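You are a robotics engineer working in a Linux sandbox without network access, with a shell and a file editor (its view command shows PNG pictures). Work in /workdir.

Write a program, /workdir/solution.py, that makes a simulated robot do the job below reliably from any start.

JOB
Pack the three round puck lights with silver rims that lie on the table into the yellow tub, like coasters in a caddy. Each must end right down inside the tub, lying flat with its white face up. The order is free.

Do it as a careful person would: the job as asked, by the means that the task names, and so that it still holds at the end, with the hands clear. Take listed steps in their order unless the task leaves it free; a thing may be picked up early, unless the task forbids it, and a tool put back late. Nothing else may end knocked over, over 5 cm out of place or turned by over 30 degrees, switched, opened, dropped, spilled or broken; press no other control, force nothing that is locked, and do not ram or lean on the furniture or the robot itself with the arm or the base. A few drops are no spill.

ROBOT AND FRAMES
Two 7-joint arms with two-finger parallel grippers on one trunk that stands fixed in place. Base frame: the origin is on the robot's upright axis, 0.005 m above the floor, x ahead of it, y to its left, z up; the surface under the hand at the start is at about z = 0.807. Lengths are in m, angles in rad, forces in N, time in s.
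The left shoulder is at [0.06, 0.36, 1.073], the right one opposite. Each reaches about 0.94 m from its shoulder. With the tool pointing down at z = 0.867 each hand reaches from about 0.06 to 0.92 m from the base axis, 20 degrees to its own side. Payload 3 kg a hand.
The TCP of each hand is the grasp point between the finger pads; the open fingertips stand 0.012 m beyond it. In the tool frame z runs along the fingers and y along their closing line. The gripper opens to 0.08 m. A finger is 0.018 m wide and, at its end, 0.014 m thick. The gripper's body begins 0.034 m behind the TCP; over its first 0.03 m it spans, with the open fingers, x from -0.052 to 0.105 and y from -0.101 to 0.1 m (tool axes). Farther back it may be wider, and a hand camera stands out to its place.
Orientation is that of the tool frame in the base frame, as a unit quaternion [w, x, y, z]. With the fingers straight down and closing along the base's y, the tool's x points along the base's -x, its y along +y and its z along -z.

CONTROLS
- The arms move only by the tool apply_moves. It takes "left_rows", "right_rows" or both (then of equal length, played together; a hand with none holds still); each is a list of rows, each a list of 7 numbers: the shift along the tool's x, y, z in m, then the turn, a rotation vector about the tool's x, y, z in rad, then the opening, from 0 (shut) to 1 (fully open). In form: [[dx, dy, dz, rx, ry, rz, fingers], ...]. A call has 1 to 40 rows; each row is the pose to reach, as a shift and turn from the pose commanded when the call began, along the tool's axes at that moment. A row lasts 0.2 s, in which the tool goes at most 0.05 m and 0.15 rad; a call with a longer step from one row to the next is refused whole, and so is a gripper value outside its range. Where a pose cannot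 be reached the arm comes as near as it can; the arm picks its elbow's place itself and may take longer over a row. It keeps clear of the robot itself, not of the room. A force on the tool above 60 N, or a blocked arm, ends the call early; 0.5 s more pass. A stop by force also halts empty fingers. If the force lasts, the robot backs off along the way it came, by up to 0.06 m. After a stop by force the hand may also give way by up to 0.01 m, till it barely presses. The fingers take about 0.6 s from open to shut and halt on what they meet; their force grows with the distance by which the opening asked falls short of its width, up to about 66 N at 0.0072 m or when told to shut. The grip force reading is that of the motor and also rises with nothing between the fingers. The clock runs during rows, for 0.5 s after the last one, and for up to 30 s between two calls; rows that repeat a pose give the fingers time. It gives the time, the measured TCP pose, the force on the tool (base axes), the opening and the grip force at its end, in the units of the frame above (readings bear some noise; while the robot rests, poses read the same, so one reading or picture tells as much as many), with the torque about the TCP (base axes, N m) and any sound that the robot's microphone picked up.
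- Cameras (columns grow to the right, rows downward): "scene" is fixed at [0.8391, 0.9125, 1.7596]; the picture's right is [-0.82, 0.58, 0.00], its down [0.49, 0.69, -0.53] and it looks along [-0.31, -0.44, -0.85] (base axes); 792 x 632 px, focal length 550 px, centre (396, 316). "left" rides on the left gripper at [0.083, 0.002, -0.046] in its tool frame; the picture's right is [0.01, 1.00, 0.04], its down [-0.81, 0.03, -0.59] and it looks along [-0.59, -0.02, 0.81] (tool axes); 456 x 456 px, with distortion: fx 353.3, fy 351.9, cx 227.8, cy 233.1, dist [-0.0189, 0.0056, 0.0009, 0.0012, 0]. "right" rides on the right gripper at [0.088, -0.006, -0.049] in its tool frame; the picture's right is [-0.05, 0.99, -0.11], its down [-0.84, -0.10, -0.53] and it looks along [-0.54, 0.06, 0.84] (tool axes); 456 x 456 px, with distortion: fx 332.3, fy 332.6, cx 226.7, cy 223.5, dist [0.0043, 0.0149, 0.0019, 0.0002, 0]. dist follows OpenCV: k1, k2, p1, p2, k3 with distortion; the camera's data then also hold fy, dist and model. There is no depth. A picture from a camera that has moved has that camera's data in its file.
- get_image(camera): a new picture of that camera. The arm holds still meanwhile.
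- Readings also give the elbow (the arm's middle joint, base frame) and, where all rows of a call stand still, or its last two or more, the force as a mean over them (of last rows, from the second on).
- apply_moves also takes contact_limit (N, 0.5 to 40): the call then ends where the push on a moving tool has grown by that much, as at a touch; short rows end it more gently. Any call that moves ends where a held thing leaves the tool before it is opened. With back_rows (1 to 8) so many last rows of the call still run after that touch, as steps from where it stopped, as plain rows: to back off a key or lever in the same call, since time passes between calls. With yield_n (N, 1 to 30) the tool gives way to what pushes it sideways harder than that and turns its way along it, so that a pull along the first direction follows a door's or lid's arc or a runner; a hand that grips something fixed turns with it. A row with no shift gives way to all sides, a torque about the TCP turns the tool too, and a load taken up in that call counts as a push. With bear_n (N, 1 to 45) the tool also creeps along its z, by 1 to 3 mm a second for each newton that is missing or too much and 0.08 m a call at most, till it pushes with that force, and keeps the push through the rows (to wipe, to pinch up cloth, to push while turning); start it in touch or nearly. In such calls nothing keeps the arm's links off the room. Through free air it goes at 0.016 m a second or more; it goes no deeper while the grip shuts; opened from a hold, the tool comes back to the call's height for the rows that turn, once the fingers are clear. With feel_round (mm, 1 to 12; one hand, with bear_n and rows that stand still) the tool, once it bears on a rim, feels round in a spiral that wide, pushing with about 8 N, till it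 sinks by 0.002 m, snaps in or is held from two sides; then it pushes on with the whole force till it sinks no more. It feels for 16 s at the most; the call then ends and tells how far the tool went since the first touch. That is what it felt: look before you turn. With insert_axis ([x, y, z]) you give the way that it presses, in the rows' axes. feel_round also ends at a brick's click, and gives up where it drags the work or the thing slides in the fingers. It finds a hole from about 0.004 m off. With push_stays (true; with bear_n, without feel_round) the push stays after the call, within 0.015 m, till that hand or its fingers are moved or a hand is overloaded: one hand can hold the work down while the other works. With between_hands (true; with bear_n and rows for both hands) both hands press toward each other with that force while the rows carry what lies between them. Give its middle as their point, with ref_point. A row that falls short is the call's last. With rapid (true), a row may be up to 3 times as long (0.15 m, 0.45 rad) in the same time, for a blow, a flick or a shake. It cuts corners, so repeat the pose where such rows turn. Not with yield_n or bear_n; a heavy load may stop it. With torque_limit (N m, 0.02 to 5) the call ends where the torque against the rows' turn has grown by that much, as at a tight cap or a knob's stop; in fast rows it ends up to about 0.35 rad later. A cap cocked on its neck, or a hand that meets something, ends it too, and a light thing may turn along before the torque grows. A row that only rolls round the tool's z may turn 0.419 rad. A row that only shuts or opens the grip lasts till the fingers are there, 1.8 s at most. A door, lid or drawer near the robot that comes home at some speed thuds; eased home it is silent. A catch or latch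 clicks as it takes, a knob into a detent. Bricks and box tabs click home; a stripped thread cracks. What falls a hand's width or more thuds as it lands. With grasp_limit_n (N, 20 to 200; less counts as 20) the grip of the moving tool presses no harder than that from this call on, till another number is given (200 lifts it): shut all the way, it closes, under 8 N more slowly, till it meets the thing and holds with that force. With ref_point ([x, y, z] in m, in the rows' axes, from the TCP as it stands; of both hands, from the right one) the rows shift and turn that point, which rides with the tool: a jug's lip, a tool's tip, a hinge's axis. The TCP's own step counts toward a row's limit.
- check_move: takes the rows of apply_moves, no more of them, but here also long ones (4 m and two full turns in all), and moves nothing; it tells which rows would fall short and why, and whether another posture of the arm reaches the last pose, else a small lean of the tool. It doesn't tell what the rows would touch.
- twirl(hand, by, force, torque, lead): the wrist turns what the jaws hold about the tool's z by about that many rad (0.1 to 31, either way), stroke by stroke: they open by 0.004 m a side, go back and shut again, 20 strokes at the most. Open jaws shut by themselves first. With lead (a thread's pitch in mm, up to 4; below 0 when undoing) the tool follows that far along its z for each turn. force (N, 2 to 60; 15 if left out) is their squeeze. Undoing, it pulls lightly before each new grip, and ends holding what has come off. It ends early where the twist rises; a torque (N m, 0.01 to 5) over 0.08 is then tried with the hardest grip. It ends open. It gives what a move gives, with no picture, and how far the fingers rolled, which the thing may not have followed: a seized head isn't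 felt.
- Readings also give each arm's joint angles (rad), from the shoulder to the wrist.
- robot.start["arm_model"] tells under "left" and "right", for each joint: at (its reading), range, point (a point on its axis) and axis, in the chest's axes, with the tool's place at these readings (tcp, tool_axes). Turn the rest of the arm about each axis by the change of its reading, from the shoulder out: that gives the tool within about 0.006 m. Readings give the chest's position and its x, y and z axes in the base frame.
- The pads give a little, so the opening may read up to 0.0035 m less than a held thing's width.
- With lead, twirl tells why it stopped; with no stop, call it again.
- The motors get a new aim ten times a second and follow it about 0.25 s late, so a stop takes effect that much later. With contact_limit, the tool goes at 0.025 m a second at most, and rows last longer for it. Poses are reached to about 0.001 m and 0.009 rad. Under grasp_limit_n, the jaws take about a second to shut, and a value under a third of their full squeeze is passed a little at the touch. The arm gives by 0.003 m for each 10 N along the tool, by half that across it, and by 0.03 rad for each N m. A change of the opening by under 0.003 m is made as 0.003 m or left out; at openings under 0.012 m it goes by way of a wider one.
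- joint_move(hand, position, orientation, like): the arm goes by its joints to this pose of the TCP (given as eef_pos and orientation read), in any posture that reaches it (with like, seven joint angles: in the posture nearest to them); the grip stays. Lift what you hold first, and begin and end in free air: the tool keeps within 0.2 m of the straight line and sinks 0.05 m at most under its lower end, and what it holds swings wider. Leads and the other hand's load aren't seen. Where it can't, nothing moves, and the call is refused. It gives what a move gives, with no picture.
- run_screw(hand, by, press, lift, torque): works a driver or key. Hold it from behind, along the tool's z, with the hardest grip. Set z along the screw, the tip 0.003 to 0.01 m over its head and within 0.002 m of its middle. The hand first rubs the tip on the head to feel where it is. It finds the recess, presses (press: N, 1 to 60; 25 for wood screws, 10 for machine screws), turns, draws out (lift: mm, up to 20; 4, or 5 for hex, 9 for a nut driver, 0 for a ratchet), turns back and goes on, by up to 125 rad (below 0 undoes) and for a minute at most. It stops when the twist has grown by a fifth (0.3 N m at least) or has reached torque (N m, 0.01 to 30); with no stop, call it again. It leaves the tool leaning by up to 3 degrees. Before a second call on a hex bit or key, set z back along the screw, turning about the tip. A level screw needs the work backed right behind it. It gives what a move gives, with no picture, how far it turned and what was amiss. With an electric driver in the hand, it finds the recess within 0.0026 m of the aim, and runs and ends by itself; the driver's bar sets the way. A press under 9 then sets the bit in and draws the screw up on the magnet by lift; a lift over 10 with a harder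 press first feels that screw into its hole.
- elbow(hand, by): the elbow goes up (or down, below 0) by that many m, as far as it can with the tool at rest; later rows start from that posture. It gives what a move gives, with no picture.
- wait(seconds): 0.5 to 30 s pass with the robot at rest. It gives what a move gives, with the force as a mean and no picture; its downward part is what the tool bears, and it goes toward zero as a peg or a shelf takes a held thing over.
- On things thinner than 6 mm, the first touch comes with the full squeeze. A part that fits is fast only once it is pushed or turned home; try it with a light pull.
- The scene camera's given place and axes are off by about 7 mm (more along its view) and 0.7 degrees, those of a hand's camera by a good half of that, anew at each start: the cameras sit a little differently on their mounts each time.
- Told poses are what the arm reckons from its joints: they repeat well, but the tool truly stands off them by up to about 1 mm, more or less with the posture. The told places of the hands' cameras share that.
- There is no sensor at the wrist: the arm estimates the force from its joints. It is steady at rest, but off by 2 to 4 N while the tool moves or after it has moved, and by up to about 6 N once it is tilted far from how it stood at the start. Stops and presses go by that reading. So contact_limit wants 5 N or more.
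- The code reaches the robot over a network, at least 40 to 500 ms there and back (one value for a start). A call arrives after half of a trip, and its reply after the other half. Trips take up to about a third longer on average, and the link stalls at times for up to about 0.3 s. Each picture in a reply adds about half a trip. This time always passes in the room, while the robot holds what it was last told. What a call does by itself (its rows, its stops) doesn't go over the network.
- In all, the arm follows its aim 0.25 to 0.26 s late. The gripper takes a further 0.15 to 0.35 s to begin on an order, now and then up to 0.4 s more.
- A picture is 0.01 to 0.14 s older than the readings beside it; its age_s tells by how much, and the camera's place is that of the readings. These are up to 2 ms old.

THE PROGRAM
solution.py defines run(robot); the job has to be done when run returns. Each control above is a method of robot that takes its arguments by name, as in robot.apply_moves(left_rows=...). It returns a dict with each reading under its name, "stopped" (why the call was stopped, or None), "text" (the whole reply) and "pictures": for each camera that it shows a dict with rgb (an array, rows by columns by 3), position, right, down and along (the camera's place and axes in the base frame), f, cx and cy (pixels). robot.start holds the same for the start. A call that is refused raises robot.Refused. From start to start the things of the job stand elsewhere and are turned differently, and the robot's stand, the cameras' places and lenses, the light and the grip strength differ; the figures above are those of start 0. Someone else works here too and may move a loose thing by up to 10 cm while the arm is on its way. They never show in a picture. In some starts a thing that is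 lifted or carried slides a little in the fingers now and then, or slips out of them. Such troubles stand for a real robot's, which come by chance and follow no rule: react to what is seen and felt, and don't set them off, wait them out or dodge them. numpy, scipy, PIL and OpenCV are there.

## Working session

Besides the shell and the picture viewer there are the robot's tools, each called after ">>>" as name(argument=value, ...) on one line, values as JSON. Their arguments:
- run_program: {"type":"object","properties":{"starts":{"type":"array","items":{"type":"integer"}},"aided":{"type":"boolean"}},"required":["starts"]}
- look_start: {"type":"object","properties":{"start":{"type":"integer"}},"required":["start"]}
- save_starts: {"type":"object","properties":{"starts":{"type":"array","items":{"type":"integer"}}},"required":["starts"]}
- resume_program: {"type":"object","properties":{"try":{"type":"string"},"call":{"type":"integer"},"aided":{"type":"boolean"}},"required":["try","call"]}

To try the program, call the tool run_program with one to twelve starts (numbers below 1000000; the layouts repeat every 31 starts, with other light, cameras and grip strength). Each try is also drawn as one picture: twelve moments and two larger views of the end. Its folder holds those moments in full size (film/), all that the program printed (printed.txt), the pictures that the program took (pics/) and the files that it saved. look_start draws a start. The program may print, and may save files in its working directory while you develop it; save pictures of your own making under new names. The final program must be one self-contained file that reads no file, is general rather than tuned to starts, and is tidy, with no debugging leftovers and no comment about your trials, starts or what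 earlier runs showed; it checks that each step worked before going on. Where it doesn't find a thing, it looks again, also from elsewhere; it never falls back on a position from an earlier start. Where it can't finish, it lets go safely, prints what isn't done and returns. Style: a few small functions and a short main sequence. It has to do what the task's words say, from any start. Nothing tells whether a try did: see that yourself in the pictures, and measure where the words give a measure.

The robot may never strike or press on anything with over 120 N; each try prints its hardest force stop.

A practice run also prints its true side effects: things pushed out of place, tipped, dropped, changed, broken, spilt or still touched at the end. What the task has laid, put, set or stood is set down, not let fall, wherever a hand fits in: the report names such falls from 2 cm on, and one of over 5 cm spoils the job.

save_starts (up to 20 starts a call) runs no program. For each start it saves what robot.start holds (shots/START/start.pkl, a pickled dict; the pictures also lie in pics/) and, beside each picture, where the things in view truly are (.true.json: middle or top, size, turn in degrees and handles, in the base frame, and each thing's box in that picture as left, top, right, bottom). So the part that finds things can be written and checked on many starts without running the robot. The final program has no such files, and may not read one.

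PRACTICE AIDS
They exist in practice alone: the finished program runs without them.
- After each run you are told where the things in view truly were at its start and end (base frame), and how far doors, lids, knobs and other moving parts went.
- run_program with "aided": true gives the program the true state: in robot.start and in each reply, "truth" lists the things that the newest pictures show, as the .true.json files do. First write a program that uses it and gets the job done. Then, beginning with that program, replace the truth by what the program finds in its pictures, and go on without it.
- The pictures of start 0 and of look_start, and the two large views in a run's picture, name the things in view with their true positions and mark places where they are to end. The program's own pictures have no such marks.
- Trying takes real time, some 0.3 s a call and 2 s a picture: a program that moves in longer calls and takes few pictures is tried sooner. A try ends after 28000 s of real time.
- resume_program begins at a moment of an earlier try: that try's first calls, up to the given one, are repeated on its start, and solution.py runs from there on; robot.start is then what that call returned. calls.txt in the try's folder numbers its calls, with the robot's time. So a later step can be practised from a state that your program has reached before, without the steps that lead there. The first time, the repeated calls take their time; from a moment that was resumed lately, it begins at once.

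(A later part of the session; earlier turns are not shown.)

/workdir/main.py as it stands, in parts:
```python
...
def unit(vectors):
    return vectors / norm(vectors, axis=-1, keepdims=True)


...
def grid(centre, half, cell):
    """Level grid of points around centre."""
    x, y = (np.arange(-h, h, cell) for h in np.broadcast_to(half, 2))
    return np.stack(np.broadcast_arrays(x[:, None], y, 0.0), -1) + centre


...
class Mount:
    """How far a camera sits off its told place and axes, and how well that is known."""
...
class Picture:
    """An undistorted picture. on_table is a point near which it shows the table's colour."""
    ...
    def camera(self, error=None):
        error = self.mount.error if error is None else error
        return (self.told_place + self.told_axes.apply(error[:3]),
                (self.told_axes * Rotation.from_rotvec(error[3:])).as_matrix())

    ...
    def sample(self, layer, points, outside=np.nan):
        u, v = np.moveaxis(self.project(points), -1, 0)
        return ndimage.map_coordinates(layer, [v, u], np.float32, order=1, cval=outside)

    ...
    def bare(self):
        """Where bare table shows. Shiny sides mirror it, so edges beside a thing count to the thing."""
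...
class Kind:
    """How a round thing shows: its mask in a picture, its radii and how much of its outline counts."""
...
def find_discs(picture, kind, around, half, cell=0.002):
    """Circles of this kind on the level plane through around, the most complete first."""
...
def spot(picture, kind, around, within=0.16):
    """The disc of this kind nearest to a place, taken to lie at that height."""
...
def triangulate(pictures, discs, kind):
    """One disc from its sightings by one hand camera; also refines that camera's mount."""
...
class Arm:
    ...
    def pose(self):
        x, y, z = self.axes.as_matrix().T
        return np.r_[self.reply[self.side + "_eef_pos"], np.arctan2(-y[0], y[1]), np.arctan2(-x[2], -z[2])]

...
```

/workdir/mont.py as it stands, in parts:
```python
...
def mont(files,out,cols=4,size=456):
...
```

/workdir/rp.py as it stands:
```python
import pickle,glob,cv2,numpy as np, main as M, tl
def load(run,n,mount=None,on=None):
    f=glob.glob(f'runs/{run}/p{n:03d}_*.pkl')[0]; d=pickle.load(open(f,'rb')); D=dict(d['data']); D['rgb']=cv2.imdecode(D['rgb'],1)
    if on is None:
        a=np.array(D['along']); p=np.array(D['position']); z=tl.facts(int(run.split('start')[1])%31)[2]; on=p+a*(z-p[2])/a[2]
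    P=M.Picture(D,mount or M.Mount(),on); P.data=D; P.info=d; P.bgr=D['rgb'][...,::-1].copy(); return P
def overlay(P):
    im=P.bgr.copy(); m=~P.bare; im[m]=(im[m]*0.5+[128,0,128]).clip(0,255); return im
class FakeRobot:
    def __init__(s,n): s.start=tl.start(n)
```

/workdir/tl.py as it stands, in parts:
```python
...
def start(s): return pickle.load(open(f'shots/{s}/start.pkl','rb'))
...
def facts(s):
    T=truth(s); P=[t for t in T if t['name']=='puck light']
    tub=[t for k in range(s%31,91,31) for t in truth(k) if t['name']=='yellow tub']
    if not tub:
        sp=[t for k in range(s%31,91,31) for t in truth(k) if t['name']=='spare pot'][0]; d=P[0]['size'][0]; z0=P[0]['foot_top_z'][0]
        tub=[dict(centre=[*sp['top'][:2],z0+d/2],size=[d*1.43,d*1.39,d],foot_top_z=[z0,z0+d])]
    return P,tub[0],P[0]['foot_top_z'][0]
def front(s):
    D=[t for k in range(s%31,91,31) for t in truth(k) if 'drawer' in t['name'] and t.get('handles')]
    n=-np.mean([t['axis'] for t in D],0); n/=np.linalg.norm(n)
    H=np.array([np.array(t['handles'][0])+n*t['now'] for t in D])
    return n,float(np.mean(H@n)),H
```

View /workdir/v/a.png

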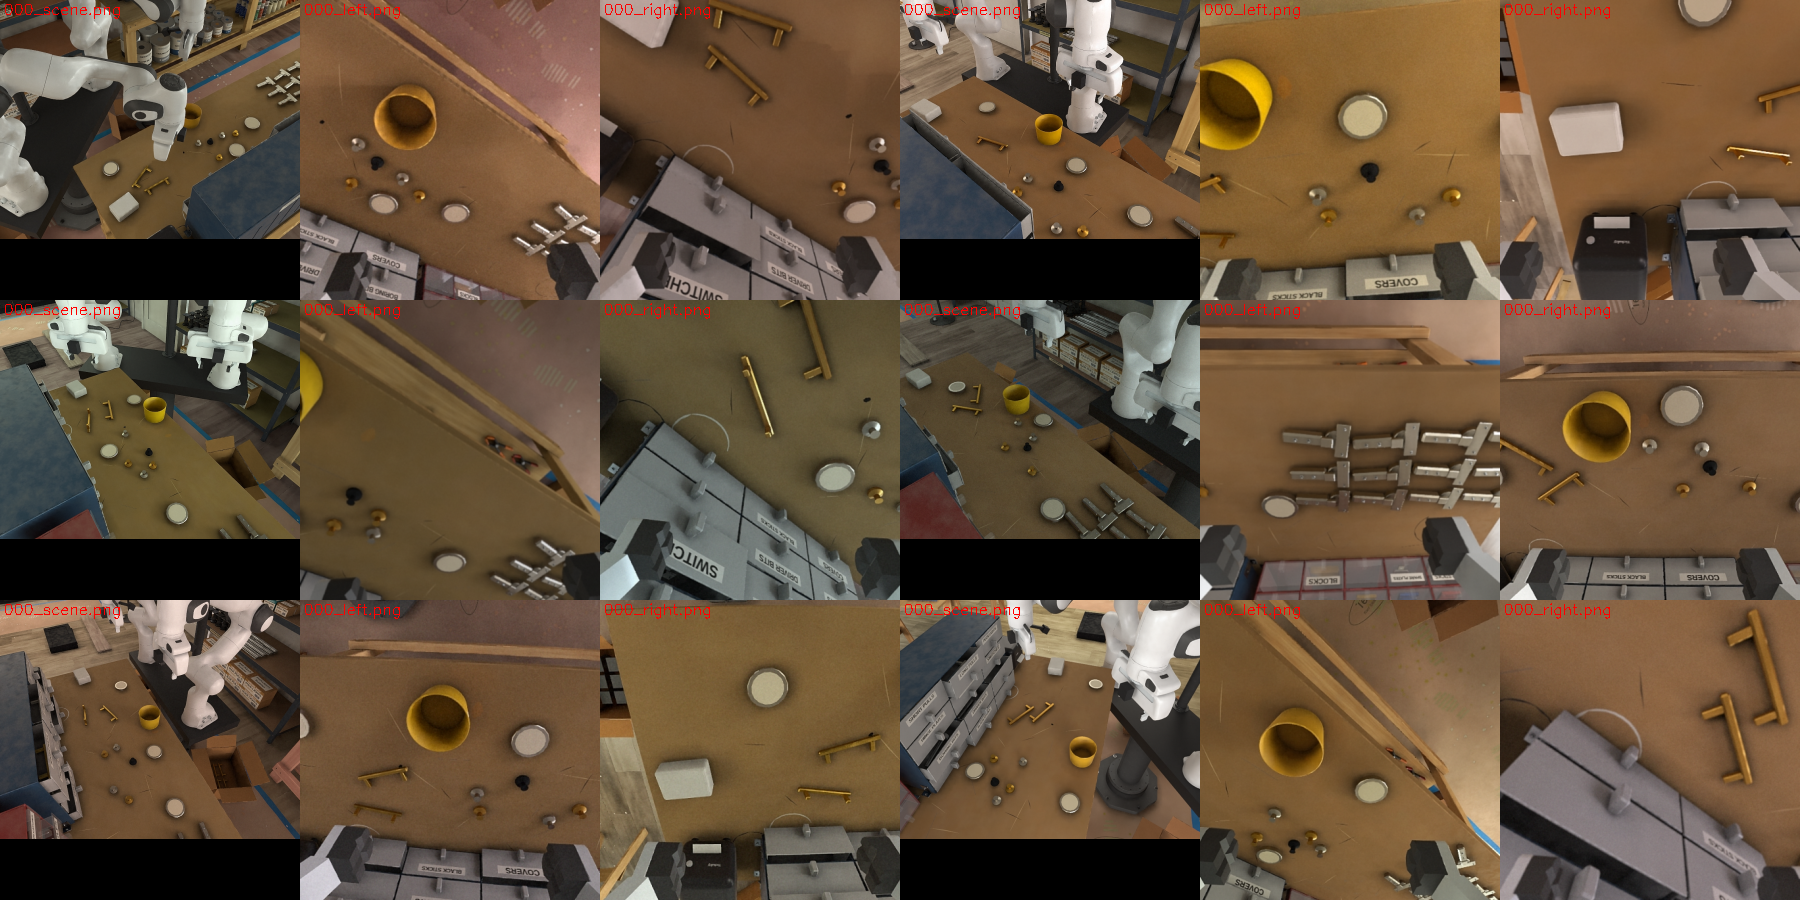

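```bash
cd /workdir && python3 - <<'E'
import re
s=open('tl.py').read()
s=s.replace("    n=-np.mean([t['axis'] for t in D],0)","    if not D: return None,None,None\n    n=-np.mean([t['axis'] for t in D],0)")
open('tl.py','w').write(s)
E
cat > t_front.py <<'E'
import tl, main as M, numpy as np, cv2
from scipy import ndimage
from numpy.linalg import norm
ANG=np.radians(np.arange(-65,65.1,0.5))
def votes(p):
    grey=np.clip((p.light-2)*70,0,255).astype(np.uint8)
    ends=cv2.createLineSegmentDetector().detect(grey)[0].reshape(-1,2,2)
    rays=np.dstack([ends,np.ones((len(ends),2))])@np.linalg.inv(p.lens).T@p.camera()[1].T
    n=np.cross(rays[:,0],rays[:,1]); a=np.arctan(n[:,1]/n[:,0]); L=norm(ends[:,0]-ends[:,1],axis=1)
    return np.exp(-((ANG[:,None]-a)/0.04)**2)@np.maximum(L-30,0)
def offset(ps,normal,z0,at):
    spots=M.grid([0.7,0,z0],(0.6,1.2),0.005)
    seen=np.max([p.sample(p.bare.astype(np.float32),spots,-1) for p in ps],0)
    lab,k=ndimage.label(ndimage.binary_opening(seen>0.5,iterations=4))
    table=lab==np.bincount(lab.ravel())[1:].argmax()+1
    covered=ndimage.binary_opening(abs(seen)<0.5,iterations=8)
    border=ndimage.binary_dilation(table,iterations=2)&covered
    g=np.stack([ndimage.gaussian_filter(covered.astype(float),3,o) for o in((1,0),(0,1))],-1)
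    border&=M.unit(g+1e-9)@normal[:2]>0.9
    return spots[border]@normal
if __name__=='__main__':
  for s in range(0,91):
    S=tl.start(s); P,T,z0=tl.facts(s); n,d,H=tl.front(s)
    ps=[M.Picture(S['pictures'][c],M.Mount(),[*T['centre'][:2],z0]) for c in('left','right')]
    v=sum(votes(p) for p in ps); i=v.argmax(); a=ANG[i]
    second=v[abs(ANG-a)>0.15].max()
    nn=np.array([np.cos(a),np.sin(a),0]); o=offset(ps,nn,z0,T['centre'])
    if n is None: print(s,'%.1f no truth'%np.degrees(a),int(v.max()),int(second),len(o)); continue
    t=np.degrees(np.arctan2(n[1],n[0])); ref=np.mean(H@nn)
    print(s,'%.1f err %.1f votes %d/%d'%(t,np.degrees(a)-t,v.max(),second),len(o),((np.percentile(o,[10,25,50,75,90])-ref)*1000).round().astype(int) if len(o) else '',end=' | ' if s%2<1 else '\n')
E
python3 t_front.py
```

```text
0 5.7 err -1.2 votes 812/124 98 [-181    0    4    9   21] | 1 -38.5 err -0.0 votes 1003/236 170 [14 17 21 58 61]
2 -0.6 err 0.1 votes 540/137 250 [-39 -14  -7  13  14] | 3 -42.2 err 0.2 votes 948/127 119 [11 14 18 20 22]
4 -1.0 no truth 2239 139 320
5 -0.6 err 0.1 votes 776/66 181 [-215  -33   13   17   21]
6 5.7 err -1.7 votes 1197/106 124 [-181  -23  -15    7   13] | 7 -45.8 err -0.2 votes 2186/86 173 [10 12 14 24 27]
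8 -2.9 err 0.4 votes 1237/163 254 [-10  -2  24  30  37] | 9 -51.5 err 0.0 votes 1287/97 108 [-14 -11  -5   6  40]
10 -5.7 err 0.7 votes 941/192 225 [-182  -19    9   15   20] | 11 -38.5 err 0.5 votes 726/104 172 [ 8 12 19 36 60]
12 6.5 no truth 1708 94 269
13 -45.8 err 0.3 votes 1063/78 125 [-10  -8  -4  14  58]
14 4.0 err -0.5 votes 618/187 225 [11 14 18 21 25] | 15 -5.1 err 1.1 votes 2010/173 294 [-11  -6  25  32  36]
16 -1.7 err 0.2 votes 922/307 178 [-91  -7   0  18  23] | 17 -40.5 err -0.5 votes 721/93 213 [-428 -404  -12   14   52]
18 1.7 err -0.2 votes 1438/284 341 [-57 -53 -26  14  18] | 19 1.1 err -0.1 votes 1080/133 288 [-223  -10   -2   20   28]
20 -6.7 err 0.7 votes 742/342 246 [-210  -21    2    9   21] | 21 -51.5 err 0.0 votes 885/63 134 [-14  -9  13  19  23]
22 -41.3 err -0.2 votes 1176/136 103 [-10  -8  -7  -4  -1] | 23 4.6 err 0.4 votes 1936/255 296 [13 17 21 28 59]
24 -40.5 err 0.0 votes 1176/196 162 [-8 -3 17 51 53] | 25 -47.8 err -0.2 votes 1646/93 146 [ 5  8 11 28 41]
26 -39.7 err -0.3 votes 1867/130 152 [-452 -430  -13   -9   12] | 27 -38.8 err 0.3 votes 1790/101 185 [15 18 21 46 50]
28 2.9 err 0.1 votes 615/221 244 [-216   -5    8   17   21] | 29 -4.0 err 0.0 votes 514/239 239 [-3  5  9 14 43]
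30 -2.3 err 0.3 votes 756/239 193 [ 9 17 21 25 27] | 31 5.7 err -0.2 votes 920/306 115 [-111    2    7   12   38]
32 -38.5 err -0.0 votes 1176/154 122 [ 9 12 16 20 43] | 33 -0.6 err 0.1 votes 1008/170 236 [-219  -32  -23   -1    8]
34 -42.2 err 0.2 votes 1545/326 196 [-208   15   22   61   64] | 35 -0.5 no truth 1255 156 374
36 -0.6 err -0.4 votes 791/172 145 [-217 -207   10   17   22] | 37 5.7 err -0.2 votes 987/162 123 [-187  -19    1    7   16]
38 -45.8 err -0.2 votes 1678/64 118 [-188   16   18   20   21] | 39 -2.9 err 0.4 votes 1229/151 296 [-20   5  12  21  51]
40 -51.5 err 0.0 votes 1315/95 132 [-17 -14  -3  37  40] | 41 -5.7 err 0.7 votes 704/189 233 [-214  -17    9   15   22]
42 -38.5 err 0.5 votes 509/235 97 [15 17 19 22 24] | 43 6.0 no truth 1442 96 124
44 -45.8 err -0.7 votes 1319/109 134 [-13 -10  11  21  24] | 45 4.0 err -0.0 votes 601/149 238 [ 7 10 13 16 17]
46 -5.1 err 0.1 votes 1342/129 353 [-12  -8  23  29  31] | 47 -1.7 err -0.3 votes 1101/219 279 [-3  1  6 14 20]
48 -40.5 err 0.0 votes 1216/90 122 [-16  -8   6  15  18] | 49 1.7 err -0.2 votes 1028/231 377 [-53 -47  17  26  29]
50 1.1 err -0.1 votes 990/215 219 [-218  -32  -26   -4    6] | 51 -6.7 err -0.3 votes 1528/235 227 [-197   -4   14   18   22]
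52 -51.5 err 0.0 votes 1131/139 183 [-214  -14    8   14   31] | 53 -41.3 err -0.2 votes 1844/71 156 [-16 -13 -10  42  45]
54 4.6 err 0.9 votes 1198/235 250 [12 16 21 28 44] | 55 -40.5 err 0.5 votes 977/81 125 [-13  -6  22  60  64]
56 -47.8 err -0.2 votes 1477/116 164 [ 8 10 13 34 47] | 57 -39.7 err 0.2 votes 1154/200 131 [-26 -20 -15  23  57]
58 -38.8 err -0.2 votes 1475/169 245 [-389 -370   14   20   41] | 59 2.9 err 0.1 votes 1162/285 206 [-210  -12   11   18   24]
60 -4.0 err 0.0 votes 1855/361 268 [ 0 14 19 26 53] | 61 -2.3 err 1.3 votes 781/150 227 [-1  4  8 18 25]
62 5.7 err -0.7 votes 1339/148 112 [-155    9   18   30   50] | 63 -38.5 err -0.0 votes 1521/101 182 [-350   13   17   50   54]
64 -0.6 err 0.1 votes 1193/189 246 [-24 -17  -5   9  23] | 65 -42.2 err 0.2 votes 1603/146 108 [15 17 18 21 22]
66 -1.0 no truth 1437 83 355
67 -0.6 err -0.4 votes 1522/130 158 [-212 -161    3   23   32]
68 5.7 err -0.7 votes 862/178 116 [-192   -9    5   11   22] | 69 -45.8 err -0.2 votes 1108/100 118 [11 13 17 23 49]
70 -2.9 err 0.4 votes 998/148 225 [-176  -19    4   10   14] | 71 -51.5 err -0.5 votes 779/95 180 [-6 -1 13 45 53]
72 -5.7 err 0.2 votes 1293/182 219 [-217  -15    5   12   19] | 73 -38.5 err -0.0 votes 1113/113 89 [ 4  6  9 12 18]
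74 6.0 no truth 2120 96 224
75 -45.8 err -0.2 votes 1298/110 132 [-99  -7  -3  13  19]
76 4.0 err -0.0 votes 456/174 240 [ 9 12 15 18 21] | 77 -5.1 err 0.1 votes 1840/130 296 [-12  -7  10  29  33]
78 -1.7 err -0.3 votes 914/153 277 [10 14 18 24 45] | 79 -40.5 err 0.5 votes 1473/102 150 [-30 -20   4  10  49]
80 1.7 err 0.3 votes 1360/300 325 [-55 -50 -20  22  26] | 81 1.1 err -0.1 votes 1043/225 249 [-223  -22  -11    4   10]
82 -6.7 err 0.2 votes 497/118 237 [-65 -12  14  19  24] | 83 -51.5 err 0.0 votes 1150/125 168 [-22 -12   5  14  36]
84 -41.3 err -0.7 votes 834/110 177 [-284  -10   -6   40   42] | 85 4.6 err 0.4 votes 1424/237 281 [16 21 25 35 67]
86 -40.5 err 0.0 votes 963/188 118 [-9 -3 10 41 44] | 87 -47.8 err -0.2 votes 1582/127 104 [-121    8   11   16   38]
88 -39.7 err 0.2 votes 1324/132 237 [-405 -398  -19   17   41] | 89 -38.8 err 0.3 votes 1450/200 104 [-4  1  4  7  8]
90 2.9 err 0.6 votes 693/239 249 [-217   -8   10   14   18] | 
```

```bash
cd /workdir && grep -h "put_in_tub" runs/008_start{0,2,26}/printed.txt | cut -c1-200; python3 - <<'E'
import glob,re
from rp import *; from mont import mont
ims=[];ims2=[]
for run in ('008_start0','008_start2','008_start26'):
    ends=[int(m) for m in re.findall(r'> put_in_tub #\d+-(\d+)',open(f'runs/{run}/printed.txt').read())]
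    ns=sorted(int(f.split('/p')[-1][:3]) for f in glob.glob(f'runs/{run}/p*_*.pkl'))
    for e in ends:
        a=[n for n in ns if n<e][-3:]+[n for n in ns if n>e][:2]
        ims+=[load(run,n).bgr for n in a]
mont(ims,'v/a.png',5,340)
E
```

```text
  > put_in_tub #65-74 (None, 'table 0.8068') | P[0.666,0.175,0.813] P[0.395,0.327,0.817] P[0.613,0.918,0.813] T[0.392,0.326,0.841]
  > put_in_tub #144-153 (None, 'table 0.8064') | P[0.666,0.175,0.813] P[0.396,0.328,0.817] P[0.398,0.33,0.83] T[0.394,0.327,0.841]
  ! put_in_tub #44-46 stopped in row 8 (left hand): the held thing left the tool; the commanded pose is now the measured one | P[0.419,0.11,0.936] P[0.431,0.592,0.936] P[0.43,0.687,0.936] T[0.378,0.42
  > put_in_tub #71-80 (None, 'table 0.9291') | P[0.419,0.11,0.936] P[0.377,0.422,0.94] P[0.43,0.687,0.936] T[0.379,0.42,0.965]
  > put_in_tub #44-53 (None, 'table 0.9125') | P[0.301,-0.17,0.919] P[0.941,0.08,0.919] P[0.566,0.173,0.922] T[0.564,0.174,0.946]
  > put_in_tub #103-112 (None, 'table 0.9126') | P[0.56,0.177,0.935] P[0.927,0.095,0.919] P[0.565,0.174,0.922] T[0.564,0.174,0.946]
```

View /workdir/v/a.png

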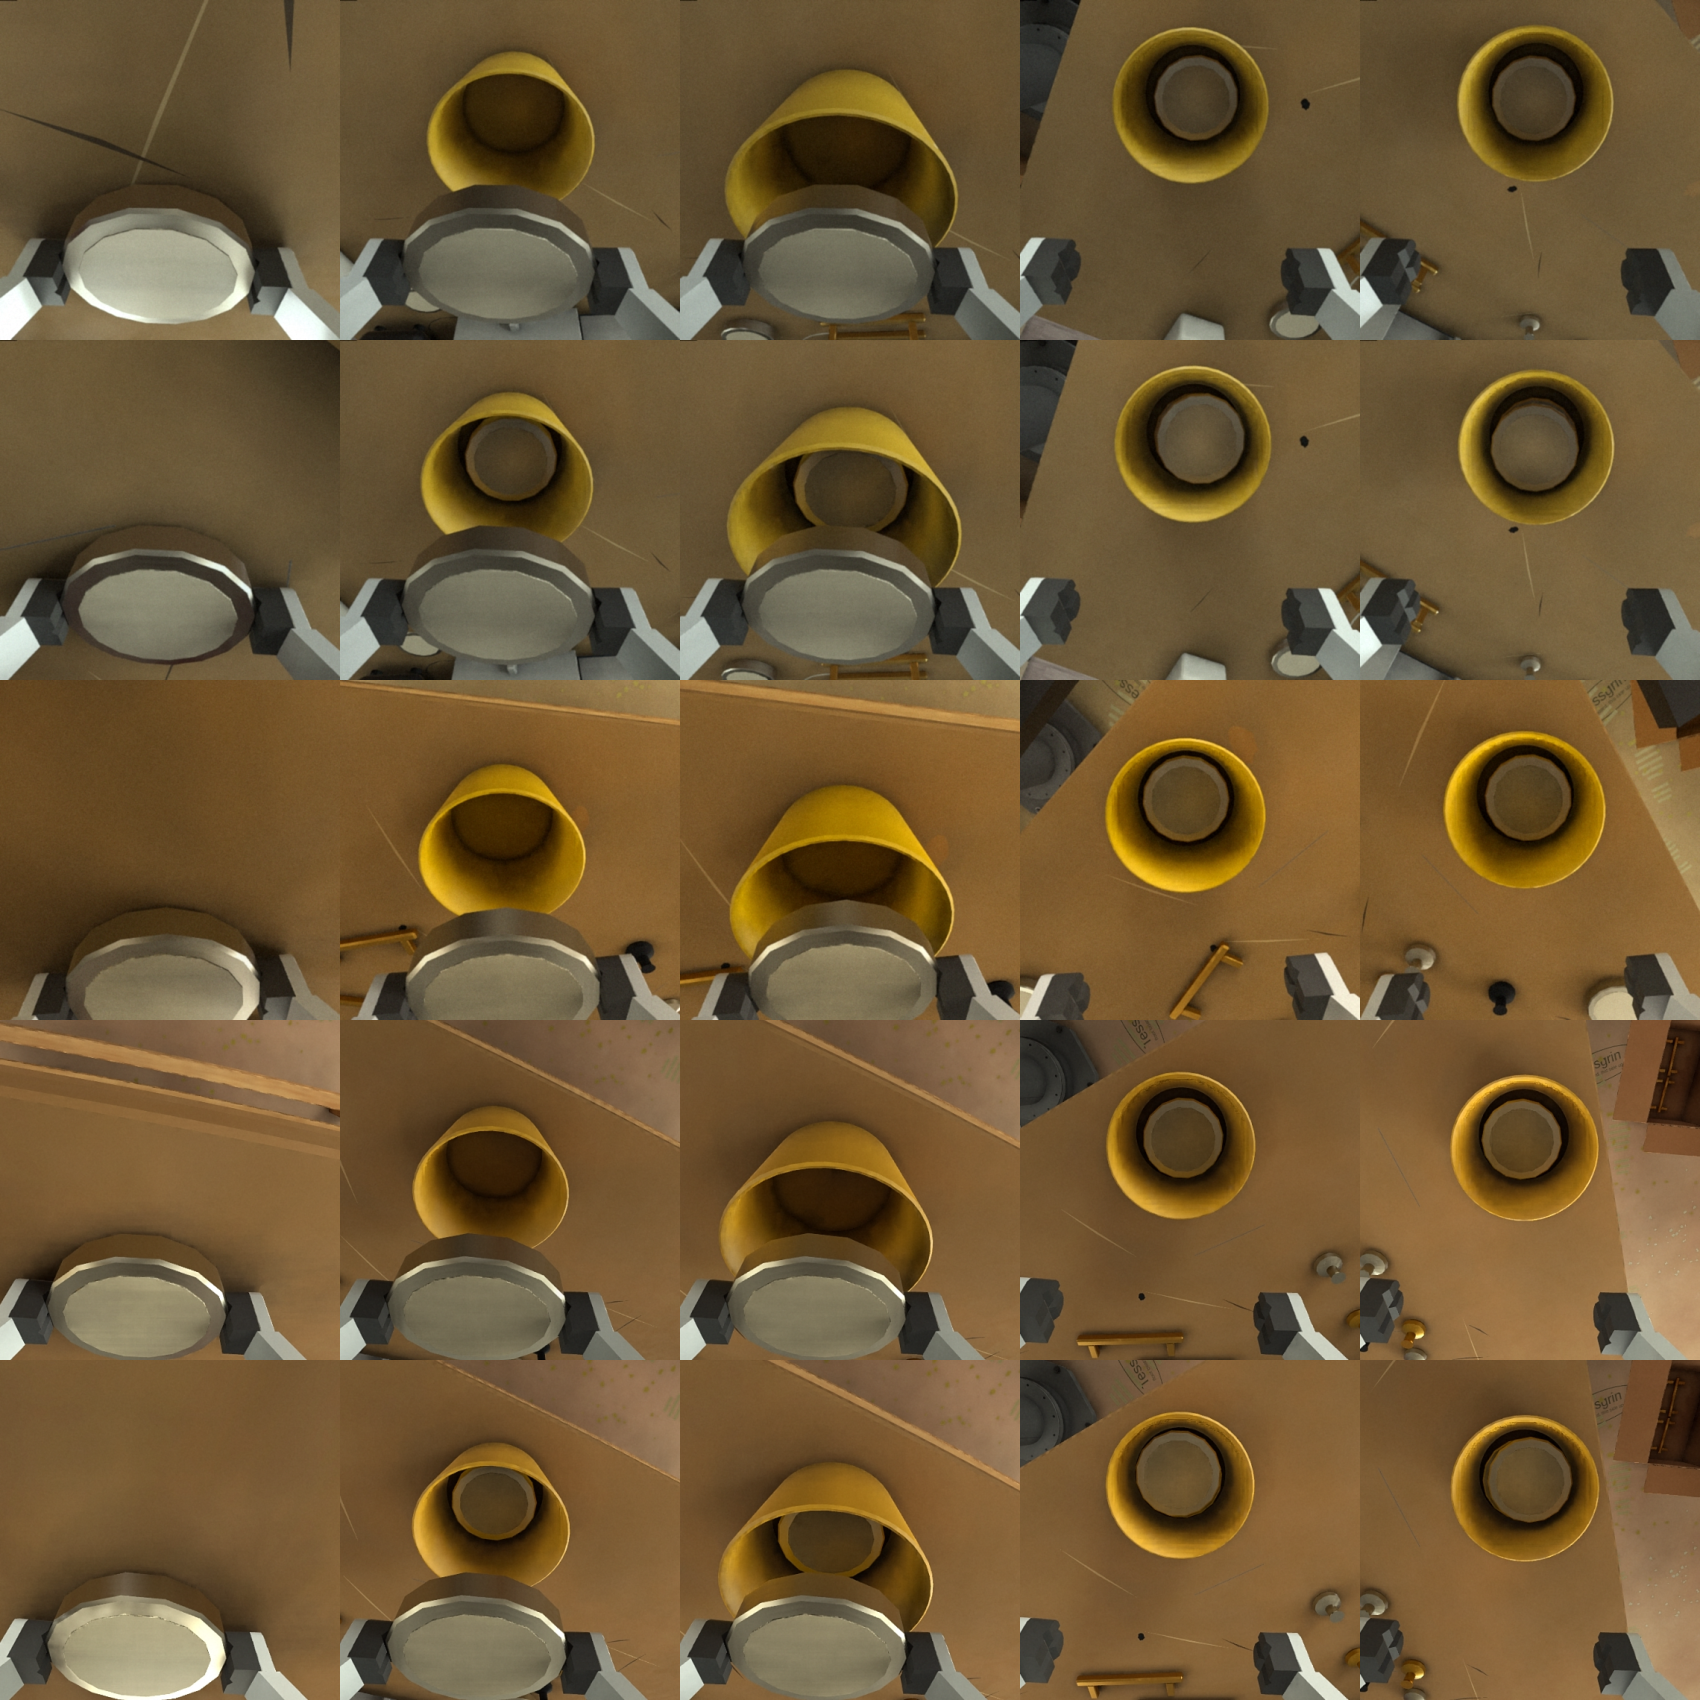

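```bash
cd /workdir && cat > t_held.py <<'E'
import glob,re
from rp import *; from mont import mont
from dataclasses import replace
np.set_printoptions(precision=4,suppress=True,linewidth=200)
MOUTH=M.Kind("mouth",lambda p:-1.5*p.light,(0.034,0.066),False,0.2,0.001)
STACK=M.Kind("stack",lambda p:1.5*p.light,(0.024,0.044),False,0.5,0.0005)
def tr(P,name): return [np.array(t['centre']) for t in P.info['truth'] if t['name']==name]
for run in ('008_start0','008_start2','008_start26'):
    s=int(run.split('start')[1]); PP,T,z0=tl.facts(s); d,h=PP[0]['size'][0],PP[0]['size'][2]; rim=T['foot_top_z'][1]; R=np.mean(T['size'][:2])/2
    print(run,'d',d,h,'R',R)
    ends=[int(m) for m in re.findall(r'> put_in_tub #\d+-(\d+)',open(f'runs/{run}/printed.txt').read())]
    ns=sorted(int(f.split('/p')[-1][:3]) for f in glob.glob(f'runs/{run}/p*_*.pkl'))
    mt=M.Mount(); e=re.findall(r"'cost [\d.]+', array\((\[.*?\])",open(f'runs/{run}/printed.txt').read()); mt.error=np.array(eval(e[2])); mt.trust=mt.trust*3
    for e in ends:
        a=[n for n in ns if n<e][-3:]+[n for n in ns if n>e][:2]
        on=[*T['centre'][:2],z0]
        ps=[load(run,n,mt,on) for n in a]
        for P in ps[1:3]:
            tcp=np.array(P.info['reply'][P.info['cam']+'_eef_pos']); t=min(tr(P,'puck light'),key=lambda c:np.linalg.norm(c-tcp))+[0,0,h/2-.001]
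            try: D=M.spot(P,replace(M.PUCK,radii=(d/2-.001,d/2+.0015),least_score=0.21),t,0.03); print('  held',D.centre-t,round(D.radius,4),round(D.score,2), M.find_discs(P,replace(M.PUCK,radii=(d/2,d/2+.0005)),t,0.08)[0].centre-t)
            except M.Setback as x: print(x)
        P=ps[2]; t=np.r_[tr(P,'yellow tub')[0][:2],rim]
        try: D=M.spot(P,replace(MOUTH,radii=(R-0.005,R)),t,0.03); print('  mouth',D.centre-t,round(D.radius,4),round(D.score,2))
        except M.Setback as x: print(x)
        ds=[M.spot(P,STACK,np.r_[t[:2],z0+0.028],0.025) for P in ps[3:]]
        D=M.triangulate(ps[3:],ds,STACK); print('  stack',D.centre,round(D.radius,4),[round(x.score,2) for x in ds],'n=%.2f'%((D.centre[2]-z0-0.004)/h),[c for c in tr(ps[4],'puck light') if np.linalg.norm(c-t)<0.07])
E
python3 t_held.py
```

```text
008_start0 d 0.069 0.013 R 0.0485
  held [-0.0039  0.0009  0.    ] 0.0327 0.26 [-0.002  0.     0.   ]
  held [-0.0032  0.0011  0.    ] 0.0327 0.67 [-0.004  0.     0.   ]
  mouth [-0.0025  0.0018  0.    ] 0.0451 0.48
  stack [0.3947 0.3276 0.8207] 0.0337 [np.float32(1.0), np.float32(1.0)] n=0.75 [array([0.395, 0.327, 0.817])]
  held [-0.003   0.0009  0.    ] 0.0328 0.3 [-0.002  0.002  0.   ]
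  held [-0.0036  0.0006  0.    ] 0.0323 0.68 [-0.004  0.     0.   ]
  mouth [-0.0025  0.0019  0.    ] 0.0449 0.46
  stack [0.3976 0.3299 0.8292] 0.0351 [np.float32(1.0), np.float32(1.0)] n=1.40 [array([0.396, 0.328, 0.817]), array([0.398, 0.33 , 0.83 ])]
008_start2 d 0.072 0.013 R 0.0505
  held [-0.0078  0.0086  0.    ] 0.0394 0.22 [-0.01   0.008  0.   ]
  held [-0.0013  0.0006  0.    ] 0.0351 0.28 [0. 0. 0.]
  mouth [-0.0006  0.0004  0.    ] 0.0478 0.48
  stack [0.3766 0.4214 0.9463] 0.0351 [np.float32(1.0), np.float32(1.0)] n=1.02 [array([0.377, 0.422, 0.94 ])]
008_start26 d 0.068 0.013 R 0.04775
  held [ 0.0008 -0.0004  0.    ] 0.0339 0.27 [0.002 0.002 0.   ]
  held [-0.001   0.0008  0.    ] 0.0333 0.39 [0.002 0.002 0.   ]
  mouth [0.0008 0.0007 0.    ] 0.0462 0.5
  stack [0.566  0.1734 0.9267] 0.0336 [np.float32(1.0), np.float32(1.0)] n=0.82 [array([0.566, 0.173, 0.922])]
  held [-0.0004  0.0009  0.    ] 0.0334 0.34 [0.002 0.002 0.   ]
  held [-0.0002 -0.0003  0.    ] 0.0336 0.43 [0.    0.002 0.   ]
  mouth [0.001  0.0004 0.    ] 0.0461 0.44
  stack [0.5617 0.1765 0.9371] 0.0345 [np.float32(1.0), np.float32(1.0)] n=1.62 [array([0.56 , 0.177, 0.935]), array([0.565, 0.174, 0.922])]
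```

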